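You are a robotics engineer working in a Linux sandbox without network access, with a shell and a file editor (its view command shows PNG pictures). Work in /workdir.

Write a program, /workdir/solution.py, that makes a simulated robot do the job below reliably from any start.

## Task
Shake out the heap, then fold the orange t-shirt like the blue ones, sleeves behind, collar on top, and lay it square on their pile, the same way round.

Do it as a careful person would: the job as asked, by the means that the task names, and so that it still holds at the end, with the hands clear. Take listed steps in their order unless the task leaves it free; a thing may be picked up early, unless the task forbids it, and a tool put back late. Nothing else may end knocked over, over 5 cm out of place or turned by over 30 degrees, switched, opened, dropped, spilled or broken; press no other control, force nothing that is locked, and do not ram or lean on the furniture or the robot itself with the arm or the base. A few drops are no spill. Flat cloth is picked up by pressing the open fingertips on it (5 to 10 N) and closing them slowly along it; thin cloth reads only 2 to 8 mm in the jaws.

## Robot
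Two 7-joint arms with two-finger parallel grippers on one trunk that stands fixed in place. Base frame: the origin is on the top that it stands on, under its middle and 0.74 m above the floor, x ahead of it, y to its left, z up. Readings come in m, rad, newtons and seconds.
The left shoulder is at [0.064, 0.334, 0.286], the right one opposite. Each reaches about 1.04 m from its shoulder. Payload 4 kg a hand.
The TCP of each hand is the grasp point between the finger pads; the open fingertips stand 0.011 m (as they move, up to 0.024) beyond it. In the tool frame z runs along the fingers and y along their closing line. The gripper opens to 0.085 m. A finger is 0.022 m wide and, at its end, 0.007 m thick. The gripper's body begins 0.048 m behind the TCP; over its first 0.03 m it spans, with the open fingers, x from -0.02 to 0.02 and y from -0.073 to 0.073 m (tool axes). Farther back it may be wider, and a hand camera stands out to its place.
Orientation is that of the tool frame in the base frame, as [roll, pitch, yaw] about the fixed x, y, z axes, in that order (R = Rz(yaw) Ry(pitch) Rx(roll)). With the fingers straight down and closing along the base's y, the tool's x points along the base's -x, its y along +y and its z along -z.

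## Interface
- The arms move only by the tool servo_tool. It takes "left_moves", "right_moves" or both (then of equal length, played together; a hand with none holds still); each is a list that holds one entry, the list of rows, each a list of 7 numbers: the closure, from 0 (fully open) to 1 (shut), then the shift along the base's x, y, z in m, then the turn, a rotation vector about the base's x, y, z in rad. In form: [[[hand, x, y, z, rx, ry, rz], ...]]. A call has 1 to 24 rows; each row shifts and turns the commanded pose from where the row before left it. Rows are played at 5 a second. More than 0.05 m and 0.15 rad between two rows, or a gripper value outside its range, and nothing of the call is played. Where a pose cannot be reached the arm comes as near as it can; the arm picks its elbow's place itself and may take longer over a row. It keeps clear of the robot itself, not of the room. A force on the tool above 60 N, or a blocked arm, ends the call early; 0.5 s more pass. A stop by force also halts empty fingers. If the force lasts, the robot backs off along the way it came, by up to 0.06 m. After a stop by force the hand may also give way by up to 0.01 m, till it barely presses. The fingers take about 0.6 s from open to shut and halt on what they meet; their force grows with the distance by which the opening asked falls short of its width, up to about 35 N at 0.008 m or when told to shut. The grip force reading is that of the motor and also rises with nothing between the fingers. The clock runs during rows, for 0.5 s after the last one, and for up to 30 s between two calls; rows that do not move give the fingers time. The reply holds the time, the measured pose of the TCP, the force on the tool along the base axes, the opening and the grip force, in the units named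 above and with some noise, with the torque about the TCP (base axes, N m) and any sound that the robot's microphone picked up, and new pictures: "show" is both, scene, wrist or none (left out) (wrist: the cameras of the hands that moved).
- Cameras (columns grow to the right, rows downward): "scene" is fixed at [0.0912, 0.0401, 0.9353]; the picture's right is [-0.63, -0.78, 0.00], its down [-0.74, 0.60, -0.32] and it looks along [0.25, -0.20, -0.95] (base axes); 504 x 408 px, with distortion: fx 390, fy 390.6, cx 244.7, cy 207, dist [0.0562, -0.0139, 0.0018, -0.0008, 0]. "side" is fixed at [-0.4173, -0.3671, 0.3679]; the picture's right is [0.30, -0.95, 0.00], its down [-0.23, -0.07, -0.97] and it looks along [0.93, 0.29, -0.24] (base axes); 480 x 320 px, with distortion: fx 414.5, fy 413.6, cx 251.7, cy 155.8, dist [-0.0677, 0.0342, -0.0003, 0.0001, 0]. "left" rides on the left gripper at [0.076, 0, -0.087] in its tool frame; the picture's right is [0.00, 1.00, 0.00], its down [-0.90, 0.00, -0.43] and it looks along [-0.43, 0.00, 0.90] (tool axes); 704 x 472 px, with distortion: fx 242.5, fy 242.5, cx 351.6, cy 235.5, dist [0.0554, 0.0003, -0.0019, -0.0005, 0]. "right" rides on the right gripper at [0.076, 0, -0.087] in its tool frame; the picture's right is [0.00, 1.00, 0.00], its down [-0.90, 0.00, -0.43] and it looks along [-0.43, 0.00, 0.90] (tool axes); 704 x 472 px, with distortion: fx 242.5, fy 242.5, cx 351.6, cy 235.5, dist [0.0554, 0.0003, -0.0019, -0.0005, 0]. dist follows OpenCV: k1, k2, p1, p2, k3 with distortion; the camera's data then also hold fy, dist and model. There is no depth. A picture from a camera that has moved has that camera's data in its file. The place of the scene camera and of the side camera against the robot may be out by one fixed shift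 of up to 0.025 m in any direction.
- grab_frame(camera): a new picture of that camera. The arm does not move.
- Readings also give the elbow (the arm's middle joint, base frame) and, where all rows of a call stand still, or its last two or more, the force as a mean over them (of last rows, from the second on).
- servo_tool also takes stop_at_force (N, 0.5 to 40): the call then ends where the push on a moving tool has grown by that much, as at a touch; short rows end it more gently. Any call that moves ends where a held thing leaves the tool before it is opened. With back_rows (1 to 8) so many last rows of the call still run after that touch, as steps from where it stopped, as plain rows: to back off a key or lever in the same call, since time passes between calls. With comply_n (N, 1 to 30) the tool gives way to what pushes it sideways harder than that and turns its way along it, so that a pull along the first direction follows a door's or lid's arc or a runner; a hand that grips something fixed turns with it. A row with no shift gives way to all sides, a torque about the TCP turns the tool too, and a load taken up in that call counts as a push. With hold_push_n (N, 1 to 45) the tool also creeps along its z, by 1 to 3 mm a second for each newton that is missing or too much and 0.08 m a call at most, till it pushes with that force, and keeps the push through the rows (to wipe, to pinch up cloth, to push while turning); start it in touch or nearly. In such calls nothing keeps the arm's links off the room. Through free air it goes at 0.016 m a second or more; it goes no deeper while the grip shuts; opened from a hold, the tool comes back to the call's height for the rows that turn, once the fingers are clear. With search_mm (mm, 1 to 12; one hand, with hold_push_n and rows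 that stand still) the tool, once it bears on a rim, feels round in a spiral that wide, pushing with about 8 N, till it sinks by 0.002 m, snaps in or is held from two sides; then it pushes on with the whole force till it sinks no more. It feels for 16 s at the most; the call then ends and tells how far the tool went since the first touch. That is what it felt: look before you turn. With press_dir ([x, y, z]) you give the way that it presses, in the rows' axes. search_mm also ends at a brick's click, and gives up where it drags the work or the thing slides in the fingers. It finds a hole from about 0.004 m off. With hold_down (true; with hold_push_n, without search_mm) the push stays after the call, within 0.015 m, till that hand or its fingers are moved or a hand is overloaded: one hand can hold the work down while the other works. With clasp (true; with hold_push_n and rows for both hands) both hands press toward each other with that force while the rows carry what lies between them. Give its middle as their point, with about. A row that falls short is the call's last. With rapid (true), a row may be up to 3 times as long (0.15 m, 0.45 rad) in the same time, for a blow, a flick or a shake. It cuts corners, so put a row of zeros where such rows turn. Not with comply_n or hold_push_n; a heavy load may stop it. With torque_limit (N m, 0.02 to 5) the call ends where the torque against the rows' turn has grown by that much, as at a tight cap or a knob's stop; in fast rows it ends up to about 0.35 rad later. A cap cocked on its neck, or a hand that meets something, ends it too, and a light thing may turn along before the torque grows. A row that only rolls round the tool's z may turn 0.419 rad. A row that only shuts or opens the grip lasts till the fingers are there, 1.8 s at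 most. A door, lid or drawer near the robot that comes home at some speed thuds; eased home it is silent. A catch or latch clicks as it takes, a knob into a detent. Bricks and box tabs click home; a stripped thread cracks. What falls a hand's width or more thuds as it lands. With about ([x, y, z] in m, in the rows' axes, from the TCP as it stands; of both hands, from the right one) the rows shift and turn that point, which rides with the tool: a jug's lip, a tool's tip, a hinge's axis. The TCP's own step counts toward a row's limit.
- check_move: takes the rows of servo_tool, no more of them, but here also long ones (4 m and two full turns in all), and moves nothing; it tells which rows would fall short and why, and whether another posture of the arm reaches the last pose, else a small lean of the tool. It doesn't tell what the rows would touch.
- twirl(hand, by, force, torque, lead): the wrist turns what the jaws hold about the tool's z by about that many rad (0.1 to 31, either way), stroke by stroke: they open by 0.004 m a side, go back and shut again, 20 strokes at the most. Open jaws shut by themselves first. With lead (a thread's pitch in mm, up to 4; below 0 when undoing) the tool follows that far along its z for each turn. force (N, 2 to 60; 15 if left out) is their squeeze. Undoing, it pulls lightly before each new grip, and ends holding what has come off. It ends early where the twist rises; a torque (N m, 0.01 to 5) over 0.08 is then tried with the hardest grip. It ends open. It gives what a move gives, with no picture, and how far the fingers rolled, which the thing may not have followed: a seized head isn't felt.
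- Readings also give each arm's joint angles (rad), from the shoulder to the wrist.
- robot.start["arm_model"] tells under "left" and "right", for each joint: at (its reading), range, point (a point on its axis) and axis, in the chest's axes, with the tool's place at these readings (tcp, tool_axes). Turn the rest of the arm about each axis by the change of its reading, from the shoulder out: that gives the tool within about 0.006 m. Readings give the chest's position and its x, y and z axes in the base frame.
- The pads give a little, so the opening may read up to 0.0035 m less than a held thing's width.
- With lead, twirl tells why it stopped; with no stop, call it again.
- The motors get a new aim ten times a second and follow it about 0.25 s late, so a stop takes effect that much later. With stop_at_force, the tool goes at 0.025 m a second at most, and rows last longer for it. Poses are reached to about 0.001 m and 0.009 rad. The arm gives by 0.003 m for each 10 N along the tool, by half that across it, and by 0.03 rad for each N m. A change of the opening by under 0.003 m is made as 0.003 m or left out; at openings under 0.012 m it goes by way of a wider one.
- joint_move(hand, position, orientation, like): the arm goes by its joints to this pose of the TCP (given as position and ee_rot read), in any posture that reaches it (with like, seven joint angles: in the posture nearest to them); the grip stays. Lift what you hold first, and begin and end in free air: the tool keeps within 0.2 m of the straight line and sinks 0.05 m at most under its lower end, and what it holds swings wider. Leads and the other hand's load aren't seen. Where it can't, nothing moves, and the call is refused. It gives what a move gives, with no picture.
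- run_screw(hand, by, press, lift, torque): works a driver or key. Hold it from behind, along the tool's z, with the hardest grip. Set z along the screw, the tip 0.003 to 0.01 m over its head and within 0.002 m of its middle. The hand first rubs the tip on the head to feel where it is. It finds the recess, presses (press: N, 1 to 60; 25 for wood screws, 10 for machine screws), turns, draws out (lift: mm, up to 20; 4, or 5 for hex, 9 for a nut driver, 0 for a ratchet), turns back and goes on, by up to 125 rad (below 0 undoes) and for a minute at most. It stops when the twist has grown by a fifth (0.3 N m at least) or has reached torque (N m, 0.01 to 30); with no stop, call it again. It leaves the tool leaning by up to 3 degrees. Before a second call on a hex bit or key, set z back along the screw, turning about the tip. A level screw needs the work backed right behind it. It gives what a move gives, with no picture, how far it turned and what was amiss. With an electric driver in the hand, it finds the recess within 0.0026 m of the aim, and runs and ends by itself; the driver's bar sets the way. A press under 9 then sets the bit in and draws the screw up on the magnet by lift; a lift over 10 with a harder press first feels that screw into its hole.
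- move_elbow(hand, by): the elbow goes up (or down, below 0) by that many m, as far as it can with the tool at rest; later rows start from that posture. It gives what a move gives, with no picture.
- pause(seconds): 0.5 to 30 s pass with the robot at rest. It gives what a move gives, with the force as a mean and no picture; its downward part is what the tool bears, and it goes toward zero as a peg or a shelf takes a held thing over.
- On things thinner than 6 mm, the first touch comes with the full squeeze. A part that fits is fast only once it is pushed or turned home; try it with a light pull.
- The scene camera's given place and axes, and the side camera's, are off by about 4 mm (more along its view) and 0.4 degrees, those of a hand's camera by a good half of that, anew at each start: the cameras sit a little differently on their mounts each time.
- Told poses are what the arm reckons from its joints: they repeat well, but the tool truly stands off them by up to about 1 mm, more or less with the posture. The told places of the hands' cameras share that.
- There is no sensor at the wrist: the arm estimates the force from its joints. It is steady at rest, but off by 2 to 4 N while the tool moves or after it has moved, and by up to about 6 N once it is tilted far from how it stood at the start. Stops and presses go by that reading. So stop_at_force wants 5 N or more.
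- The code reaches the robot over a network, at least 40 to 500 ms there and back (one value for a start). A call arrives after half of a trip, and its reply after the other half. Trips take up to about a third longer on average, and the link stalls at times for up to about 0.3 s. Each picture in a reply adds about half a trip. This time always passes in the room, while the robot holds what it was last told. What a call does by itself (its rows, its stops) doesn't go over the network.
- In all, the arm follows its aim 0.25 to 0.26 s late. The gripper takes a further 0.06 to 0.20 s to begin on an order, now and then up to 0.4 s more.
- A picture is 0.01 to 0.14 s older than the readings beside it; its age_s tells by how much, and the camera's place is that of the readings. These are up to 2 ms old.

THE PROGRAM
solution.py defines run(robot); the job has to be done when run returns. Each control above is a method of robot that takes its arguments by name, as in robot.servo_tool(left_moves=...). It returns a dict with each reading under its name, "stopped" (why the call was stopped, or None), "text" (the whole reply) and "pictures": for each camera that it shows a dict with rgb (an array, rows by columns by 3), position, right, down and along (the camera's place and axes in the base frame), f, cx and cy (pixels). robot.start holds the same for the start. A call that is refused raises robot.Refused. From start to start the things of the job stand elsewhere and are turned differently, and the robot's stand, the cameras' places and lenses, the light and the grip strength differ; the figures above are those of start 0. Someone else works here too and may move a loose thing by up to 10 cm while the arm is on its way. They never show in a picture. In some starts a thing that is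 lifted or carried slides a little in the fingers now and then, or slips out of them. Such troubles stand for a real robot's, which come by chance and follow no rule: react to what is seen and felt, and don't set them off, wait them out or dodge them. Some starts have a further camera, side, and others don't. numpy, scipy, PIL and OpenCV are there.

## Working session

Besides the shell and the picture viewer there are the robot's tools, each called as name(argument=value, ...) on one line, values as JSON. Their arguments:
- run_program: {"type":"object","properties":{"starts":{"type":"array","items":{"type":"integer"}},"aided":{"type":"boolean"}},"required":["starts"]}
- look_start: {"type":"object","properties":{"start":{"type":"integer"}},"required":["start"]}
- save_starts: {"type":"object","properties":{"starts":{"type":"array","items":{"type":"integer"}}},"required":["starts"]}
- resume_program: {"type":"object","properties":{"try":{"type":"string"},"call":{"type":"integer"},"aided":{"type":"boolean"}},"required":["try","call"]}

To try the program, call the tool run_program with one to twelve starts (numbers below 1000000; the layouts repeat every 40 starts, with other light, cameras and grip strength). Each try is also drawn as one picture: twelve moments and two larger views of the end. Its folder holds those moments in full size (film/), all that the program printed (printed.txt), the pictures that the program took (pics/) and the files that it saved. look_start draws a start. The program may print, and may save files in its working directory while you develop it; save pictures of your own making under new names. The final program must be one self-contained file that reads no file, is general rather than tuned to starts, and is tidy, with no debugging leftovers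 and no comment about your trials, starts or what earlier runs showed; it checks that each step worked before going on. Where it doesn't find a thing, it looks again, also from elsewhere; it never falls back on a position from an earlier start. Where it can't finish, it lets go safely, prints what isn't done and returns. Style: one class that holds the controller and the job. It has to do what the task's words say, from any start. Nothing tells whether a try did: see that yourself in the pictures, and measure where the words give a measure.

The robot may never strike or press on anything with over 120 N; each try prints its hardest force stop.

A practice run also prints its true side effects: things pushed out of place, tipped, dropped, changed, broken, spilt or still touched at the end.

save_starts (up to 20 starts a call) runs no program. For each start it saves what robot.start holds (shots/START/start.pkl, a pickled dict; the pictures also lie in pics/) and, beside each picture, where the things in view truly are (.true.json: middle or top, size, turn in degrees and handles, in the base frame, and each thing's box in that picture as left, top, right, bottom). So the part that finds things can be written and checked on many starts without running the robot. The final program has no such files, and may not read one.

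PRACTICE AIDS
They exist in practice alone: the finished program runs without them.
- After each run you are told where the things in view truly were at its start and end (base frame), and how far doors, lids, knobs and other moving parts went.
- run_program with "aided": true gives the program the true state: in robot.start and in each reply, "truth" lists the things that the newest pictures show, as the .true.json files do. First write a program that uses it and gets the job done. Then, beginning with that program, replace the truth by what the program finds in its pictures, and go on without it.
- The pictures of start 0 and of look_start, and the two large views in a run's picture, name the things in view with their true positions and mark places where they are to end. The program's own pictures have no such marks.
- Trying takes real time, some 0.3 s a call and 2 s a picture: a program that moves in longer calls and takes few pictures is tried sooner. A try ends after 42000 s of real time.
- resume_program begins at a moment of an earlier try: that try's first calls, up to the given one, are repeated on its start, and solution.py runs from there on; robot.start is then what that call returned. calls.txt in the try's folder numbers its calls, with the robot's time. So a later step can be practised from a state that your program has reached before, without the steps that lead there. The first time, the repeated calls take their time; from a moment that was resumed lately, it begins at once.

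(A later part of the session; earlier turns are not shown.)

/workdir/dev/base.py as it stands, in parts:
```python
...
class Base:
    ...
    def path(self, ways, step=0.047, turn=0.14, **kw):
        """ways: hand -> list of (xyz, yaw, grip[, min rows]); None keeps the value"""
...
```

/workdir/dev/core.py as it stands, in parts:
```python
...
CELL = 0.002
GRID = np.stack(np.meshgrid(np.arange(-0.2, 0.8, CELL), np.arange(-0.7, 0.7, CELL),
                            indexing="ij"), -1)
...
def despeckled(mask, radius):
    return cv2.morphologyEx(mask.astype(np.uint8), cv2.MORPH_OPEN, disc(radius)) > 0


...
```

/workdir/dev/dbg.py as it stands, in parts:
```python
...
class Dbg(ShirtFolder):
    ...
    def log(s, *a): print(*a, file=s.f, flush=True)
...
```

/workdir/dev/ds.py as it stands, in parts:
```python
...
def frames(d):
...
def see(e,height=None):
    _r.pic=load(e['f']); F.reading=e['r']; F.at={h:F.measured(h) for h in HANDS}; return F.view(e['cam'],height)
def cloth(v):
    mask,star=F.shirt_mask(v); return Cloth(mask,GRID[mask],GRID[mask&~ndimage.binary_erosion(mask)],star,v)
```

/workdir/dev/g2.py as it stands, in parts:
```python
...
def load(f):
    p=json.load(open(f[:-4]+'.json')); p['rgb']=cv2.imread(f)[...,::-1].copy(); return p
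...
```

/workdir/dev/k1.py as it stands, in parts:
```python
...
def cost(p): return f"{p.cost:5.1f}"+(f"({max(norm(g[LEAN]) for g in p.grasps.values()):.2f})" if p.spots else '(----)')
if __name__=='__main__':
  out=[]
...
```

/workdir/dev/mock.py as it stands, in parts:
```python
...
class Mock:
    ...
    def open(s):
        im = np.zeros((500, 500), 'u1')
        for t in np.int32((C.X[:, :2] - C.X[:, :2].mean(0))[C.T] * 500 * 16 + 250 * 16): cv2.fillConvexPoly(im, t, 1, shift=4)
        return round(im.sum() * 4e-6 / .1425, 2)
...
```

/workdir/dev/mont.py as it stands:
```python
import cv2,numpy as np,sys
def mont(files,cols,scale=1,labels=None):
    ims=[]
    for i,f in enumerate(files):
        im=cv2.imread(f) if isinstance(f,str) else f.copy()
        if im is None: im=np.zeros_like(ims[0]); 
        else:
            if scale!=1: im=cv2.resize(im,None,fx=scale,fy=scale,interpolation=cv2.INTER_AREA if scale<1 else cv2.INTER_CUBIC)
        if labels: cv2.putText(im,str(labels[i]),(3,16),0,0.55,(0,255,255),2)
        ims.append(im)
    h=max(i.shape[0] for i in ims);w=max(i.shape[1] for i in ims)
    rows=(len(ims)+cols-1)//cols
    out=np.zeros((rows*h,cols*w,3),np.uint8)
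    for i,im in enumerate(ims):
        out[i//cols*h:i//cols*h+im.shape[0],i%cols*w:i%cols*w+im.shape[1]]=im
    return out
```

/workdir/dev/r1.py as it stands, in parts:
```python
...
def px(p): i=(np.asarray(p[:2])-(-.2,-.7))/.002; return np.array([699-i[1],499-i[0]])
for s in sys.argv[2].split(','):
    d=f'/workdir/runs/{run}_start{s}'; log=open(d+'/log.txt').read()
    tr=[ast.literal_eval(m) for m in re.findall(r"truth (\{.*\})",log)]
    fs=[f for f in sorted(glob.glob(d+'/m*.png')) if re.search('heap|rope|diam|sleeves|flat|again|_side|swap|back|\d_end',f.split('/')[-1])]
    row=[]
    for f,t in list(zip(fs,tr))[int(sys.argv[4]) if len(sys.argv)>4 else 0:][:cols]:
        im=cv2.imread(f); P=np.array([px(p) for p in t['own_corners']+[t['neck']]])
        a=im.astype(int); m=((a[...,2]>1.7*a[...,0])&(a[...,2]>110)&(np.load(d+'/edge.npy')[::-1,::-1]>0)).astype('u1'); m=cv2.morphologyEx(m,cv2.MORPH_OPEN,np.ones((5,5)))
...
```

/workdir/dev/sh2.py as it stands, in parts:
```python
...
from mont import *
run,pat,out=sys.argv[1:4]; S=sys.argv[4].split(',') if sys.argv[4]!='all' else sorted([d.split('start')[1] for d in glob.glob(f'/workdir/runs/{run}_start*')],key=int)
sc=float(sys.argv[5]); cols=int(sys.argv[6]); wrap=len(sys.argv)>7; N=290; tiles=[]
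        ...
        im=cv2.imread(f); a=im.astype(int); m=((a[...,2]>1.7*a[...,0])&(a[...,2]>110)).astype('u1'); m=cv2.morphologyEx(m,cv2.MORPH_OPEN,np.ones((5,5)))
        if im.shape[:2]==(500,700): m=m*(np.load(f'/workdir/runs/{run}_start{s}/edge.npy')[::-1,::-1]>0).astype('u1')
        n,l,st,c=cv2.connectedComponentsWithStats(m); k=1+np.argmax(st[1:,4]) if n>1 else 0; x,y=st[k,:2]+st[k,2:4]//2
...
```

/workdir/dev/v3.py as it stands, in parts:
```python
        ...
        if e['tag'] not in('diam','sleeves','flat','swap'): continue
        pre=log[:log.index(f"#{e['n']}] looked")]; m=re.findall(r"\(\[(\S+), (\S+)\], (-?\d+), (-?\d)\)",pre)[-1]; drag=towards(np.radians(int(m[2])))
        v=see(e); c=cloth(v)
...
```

View /workdir/v/a.png

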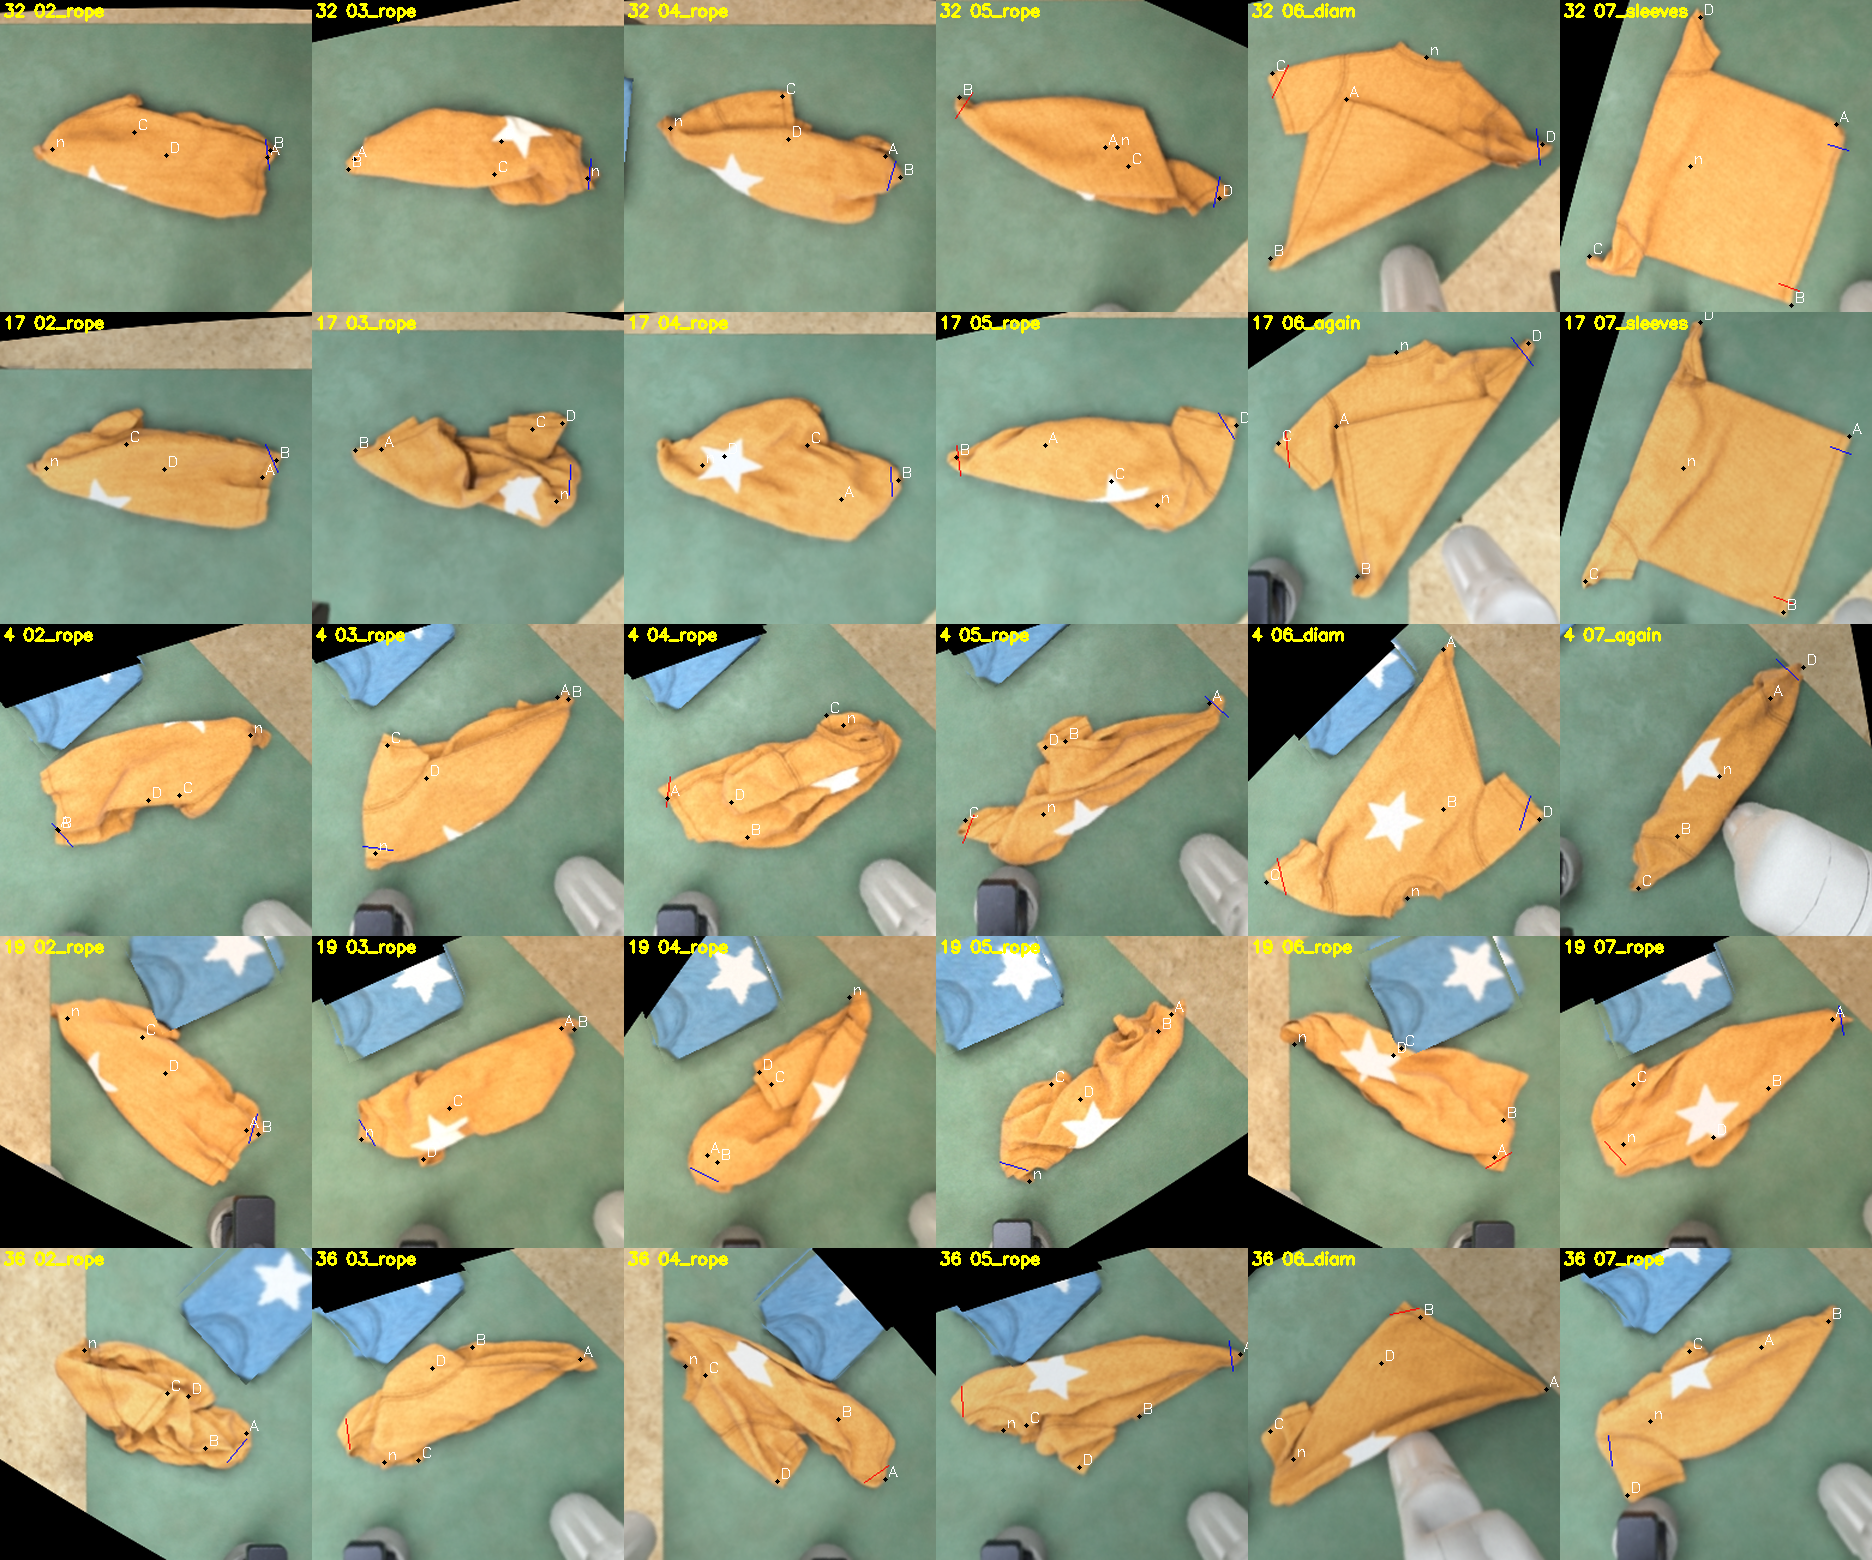

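```bash
cd /workdir; sed -i "s/re.search('heap/re.search(r'heap/" dev/r1.py; cat > dev/r2.py <<'E'
from ds import *
T=[]; Hs=[]
for d in sorted(glob.glob('/workdir/runs/009_start*')+glob.glob('/workdir/runs/010_start*')):
    try: E=frames(d)
    except Exception as x: print(d,x); continue
    e=next(e for e in E if e['tag']=='heap'); v=see(e); c=cloth(v); t=e['truth']; Hs.append((c.mask,t))
    m=np.array(px(c.points.mean(0))); N=75; o=cv2.resize(v.rgb[::-1,::-1,::-1][m[1]-N:m[1]+N,m[0]-N:m[0]+N],None,fx=2.1,fy=2.1,interpolation=cv2.INTER_CUBIC)
    for p,nm in zip(t['own_corners']+[t['neck']],'ABCDn'):
        q=np.int32((np.array(px(p[:2]))-m+N)*2.1); cv2.circle(o,q.tolist(),2,(0,0,0),-1); cv2.putText(o,nm,(q+(3,-3)).tolist(),0,.5,(255,255,255),1)
    dm=re.findall(r'diameter (\S+)',open(d+'/log.txt').read())
    cv2.putText(o,d[-11:].replace('_start',' ')+' '+' '.join(dm[1:3]),(3,16),0,.55,(0,255,255),2); T.append(o)
cv2.imwrite('/workdir/v/a.png',mont(T,6,1)); pickle.dump(Hs,open('/workdir/dev/heaps.pkl','wb'))
E
cd dev; python3 r2.py
```

```text
(no output)
```

View /workdir/v/a.png

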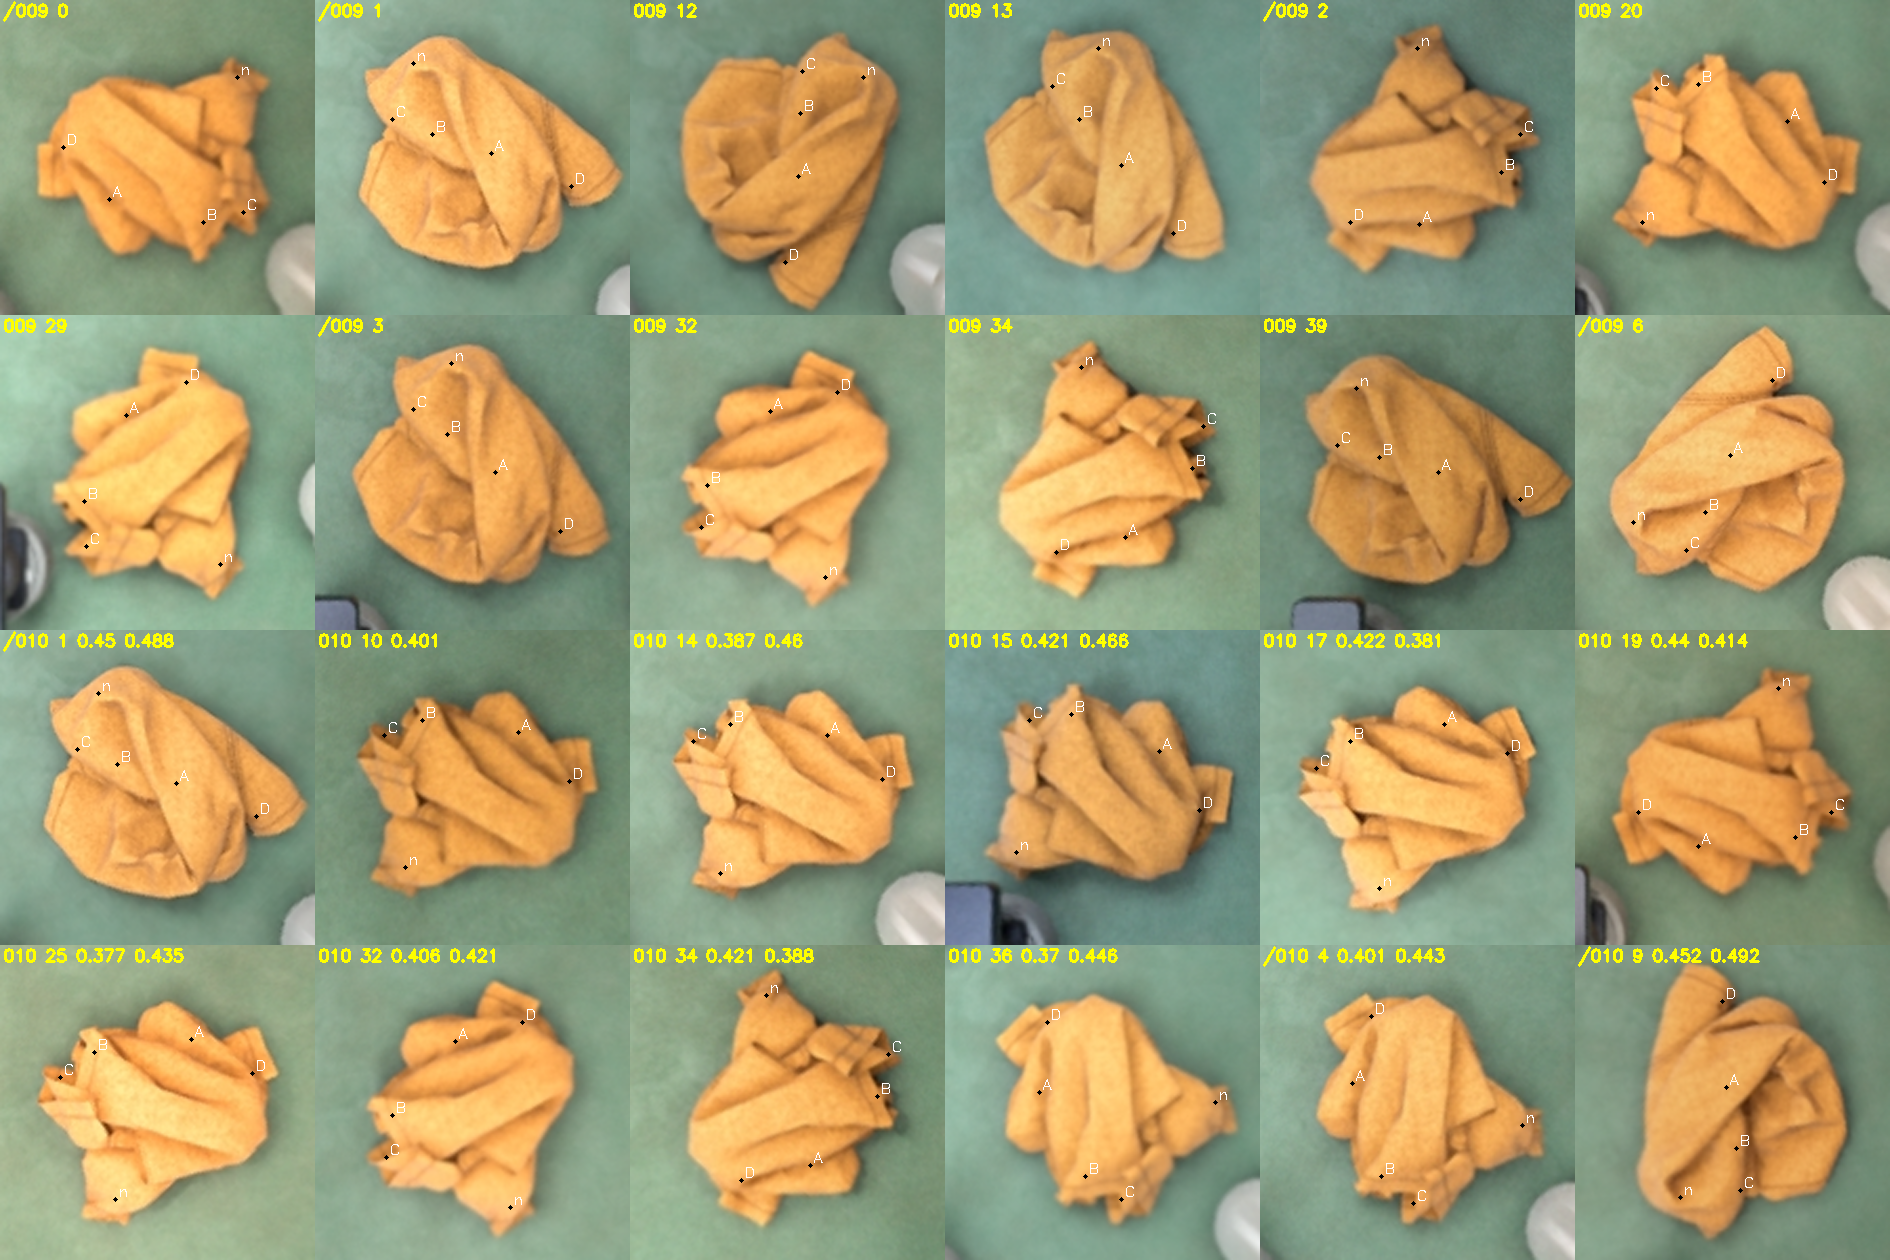

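```bash
cd /workdir/dev; cat > r3.py <<'E'
from ds import *
D=[]
for d in sorted(glob.glob('/workdir/runs/009_start*')+glob.glob('/workdir/runs/010_start*')):
    E=frames(d); log=open(d+'/log.txt').read()
    for e in E:
        if e['tag'] not in('heap','rope'): continue
        pre=log[:log.index(f"#{e['n']}] looked")]; m=re.findall(r"\(\[(\S+), (\S+)\], (-?\d+), (-?\d)\)",pre)
        v=see(e); c=cloth(v)
        D.append(dict(s=d.split('/')[-1].replace('_start',' '),tag=e['tag'],end=np.array(m[-1][:2],float) if m else None,mask=c.mask,rgb=v.rgb,truth=e['truth']))
pickle.dump(D,open('ropes.pkl','wb'))
E
python3 r3.py; cat > r4.py <<'E'
from ds import *
T=[]; R=float(sys.argv[1])
for e in pickle.load(open('ropes.pkl','rb')):
    mask=e['mask']; P=GRID[mask]; out=GRID[mask&~ndimage.binary_erosion(mask)]; L=cdist(out,out).max()
    if L>.447 or (e['tag']=='heap' and e['s'][-2:] not in(' 1',' 2','32','19','12')): continue
    body=despeckled(mask,R); stick=ndimage.distance_transform_edt(~body)*CELL*mask
    if e['tag']=='rope':
        far=norm(GRID-e['end'],axis=-1); stick=stick*(far>.13)*(far<far[mask].max()-.07)
    p=GRID.reshape(-1,2)[stick.argmax()]
    o=e['rgb'][::-1,::-1,::-1].copy(); t=e['truth']; m=np.array(px(P.mean(0))); N=120
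    for q in GRID[body&~ndimage.binary_erosion(body)]: o[px(q)[::-1]]=(255,255,255)
    cv2.circle(o,px(p),7,(0,0,255),1)
    for q,nm in zip(t['own_corners']+[t['neck']],'ABCDn'):
        cv2.circle(o,px(q[:2]),1,(0,0,0),-1); cv2.putText(o,nm,np.add(px(q[:2]),(3,-3)).tolist(),0,.4,(0,0,0),1)
    o=cv2.copyMakeBorder(o,N,N,N,N,0)[m[1]:m[1]+2*N,m[0]:m[0]+2*N].copy()
    cv2.putText(o,f"{e['s']} {L:.2f} {stick.max():.3f}",(3,16),0,.5,(0,255,255),2); T.append(o)
cv2.imwrite('/workdir/v/a.png',mont(T,8,1)); print(len(T))
E
python3 r4.py .034
```

```text
64
```

View /workdir/v/a.png

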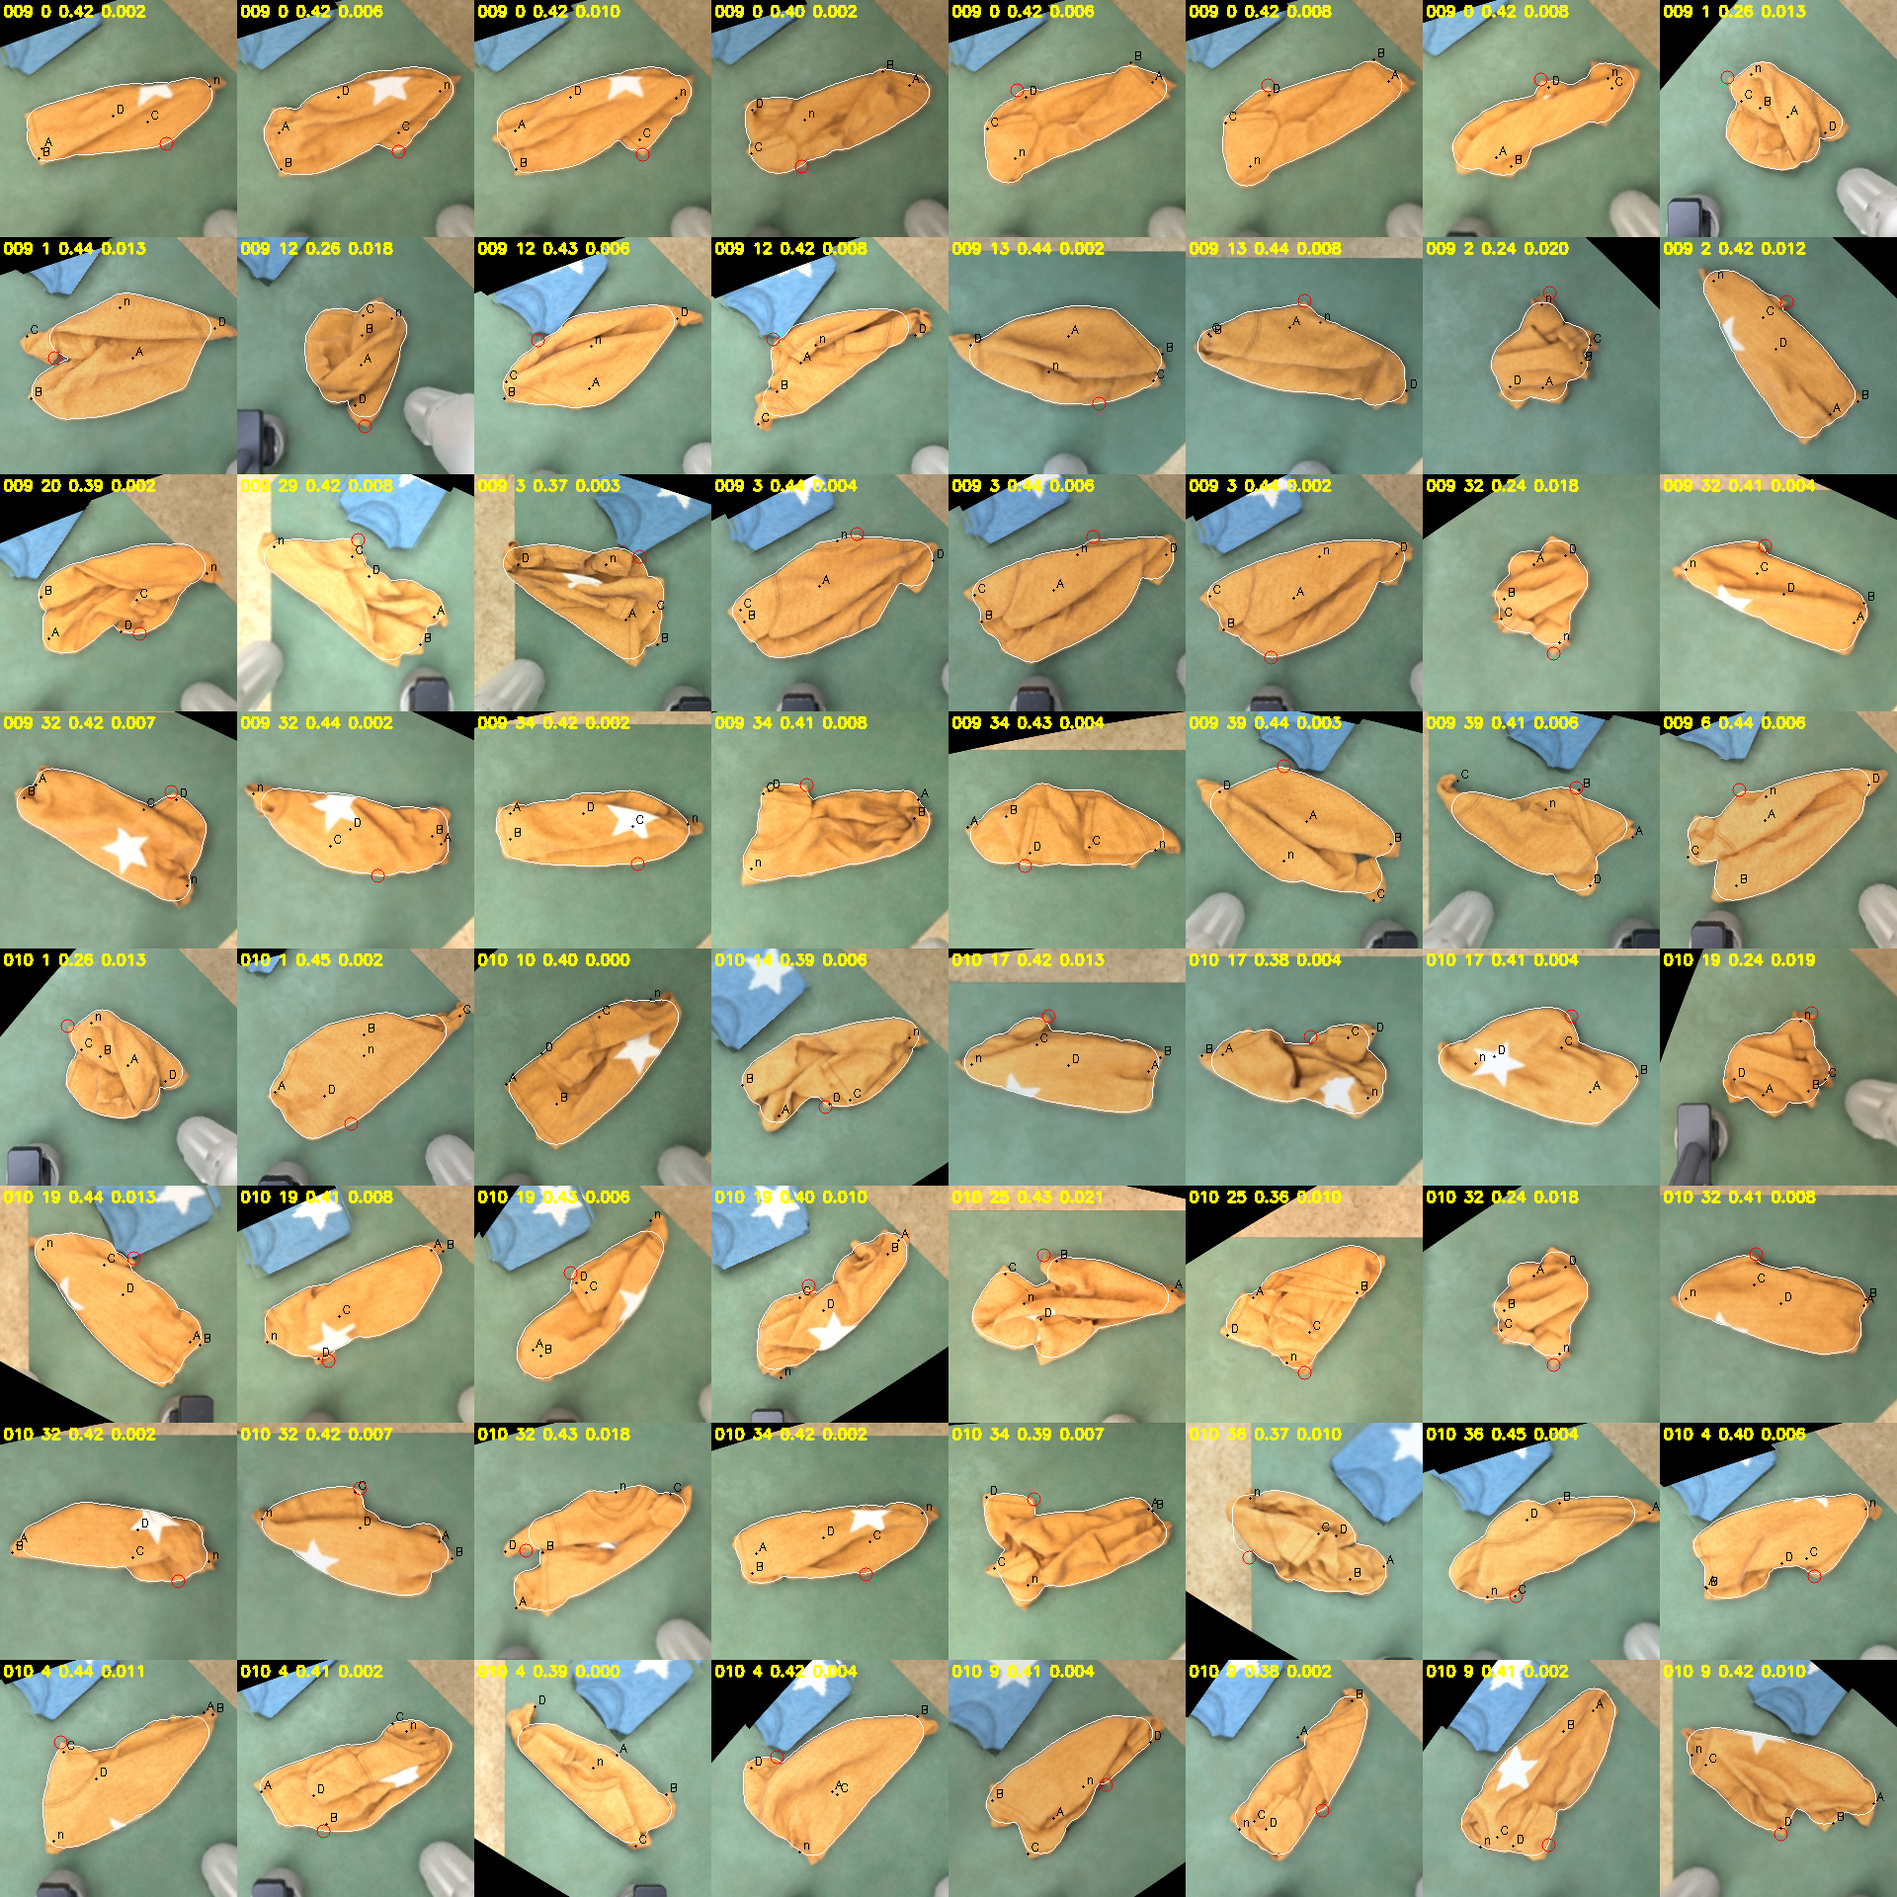

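```bash
cd /workdir; cat > dev/r5.py <<'E'
"""before/after pairs for a tag"""
import sys,glob,re,ast; sys.path.insert(0,'/workdir/dev')
from mont import *
def px(p): i=(np.asarray(p[:2])-(-.2,-.7))/.002; return np.array([699-i[1],499-i[0]])
def tile(d,f,t,lab,N=140,k=.85):
    im=cv2.imread(f); P=np.array([px(p) for p in t['own_corners']+[t['neck']]]) if t else []
    a=im.astype(int); m=((a[...,2]>1.7*a[...,0])&(a[...,2]>110)&(np.load(d+'/edge.npy')[::-1,::-1]>0)).astype('u1'); m=cv2.morphologyEx(m,cv2.MORPH_OPEN,np.ones((5,5)))
    n,l,st,c=cv2.connectedComponentsWithStats(m); j=1+np.argmax(st[1:,4]); c=st[j,:2]+st[j,2:4]//2
    o=cv2.copyMakeBorder(im,N,N,N,N,0)[c[1]:c[1]+2*N,c[0]:c[0]+2*N]; o=cv2.resize(o,None,fx=k,fy=k,interpolation=cv2.INTER_CUBIC)
    for p,nm in zip(P,'ABCDn'):
        q=np.int32((p-c+N)*k); cv2.circle(o,q.tolist(),2,(0,0,0),-1); cv2.putText(o,nm,(q+(3,-3)).tolist(),0,.45,(255,255,255),1)
    cv2.putText(o,lab,(3,16),0,.5,(0,255,255),2); return o
def looks(d):
    log=open(d+'/log.txt').read()
    tr=[ast.literal_eval(m) if m else None for m in re.findall(r"\] looked .*\n(?:   truth (\{.*\}))?",log)]
    fs=[f for f in sorted(glob.glob(d+'/m*.png'),key=lambda f:int(re.search(r'/m(\d+)',f)[1])) if re.search(r'heap|rope|flap|diam|sleeves|flat|again|_side|swap|back|\d_end',f.split('/')[-1])]
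    return list(zip(fs,tr))
if __name__=='__main__':
  T=[]
  for run in sys.argv[1].split(','):
    for d in sorted(glob.glob(f'/workdir/runs/{run}_start*')):
        L=looks(d)
        for i,(f,t) in enumerate(L):
            if re.search(sys.argv[2],f.split('/')[-1]): T+=[tile(d,*L[i-1],run[1:]+' '+d.split('start')[1]),tile(d,f,t,f.split('/')[-1][1:-4])]
  cv2.imwrite('/workdir/v/a.png',mont(T,8,1))
E
python3 dev/r5.py 009,010 diam; for s in 32 34 17 25 1 4 9 14 19 36 15; do echo -n "$s: "; grep stretched runs/010_start$s/log.txt | sed -E 's/.*stretched (.*) l \[.*F(\[.*\]) w(.*) r .*F(\[.*\]) w(.*)/\1 \3 \5;/' | tr '\n' ' '; echo; done
```

```text
32: 0.446 -> 0.480 0.004 0.004; 0.440 -> 0.440 0.004 0.0036; 0.247 -> 0.278 0.0029 0.0032; 
34: 0.444 -> 0.480 0.0032 0.004; 
17: 0.451 -> 0.480 0.0041 0.0036; 0.423 -> 0.440 0.0041 0.0036; 0.268 -> 0.292 0.0024 0.0024; 
25: 0.444 -> 0.480 0.004 0.004; 0.471 -> 0.480 0.0043 0.0036; 
1: 0.450 -> 0.480 0.0041 0.0041; 0.443 -> 0.479 0.0041 0.0043; 
4: 0.462 -> 0.480 0.0031 0.0035; 
9: 0.452 -> 0.480 0.0044 0.0044; 0.439 -> 0.480 0.0063 0.0036; 
14: 
19: 0.437 -> 0.480 0.0044 0.0032; 
36: 0.454 -> 0.478 0.0032 0.0049; 
15: 
```

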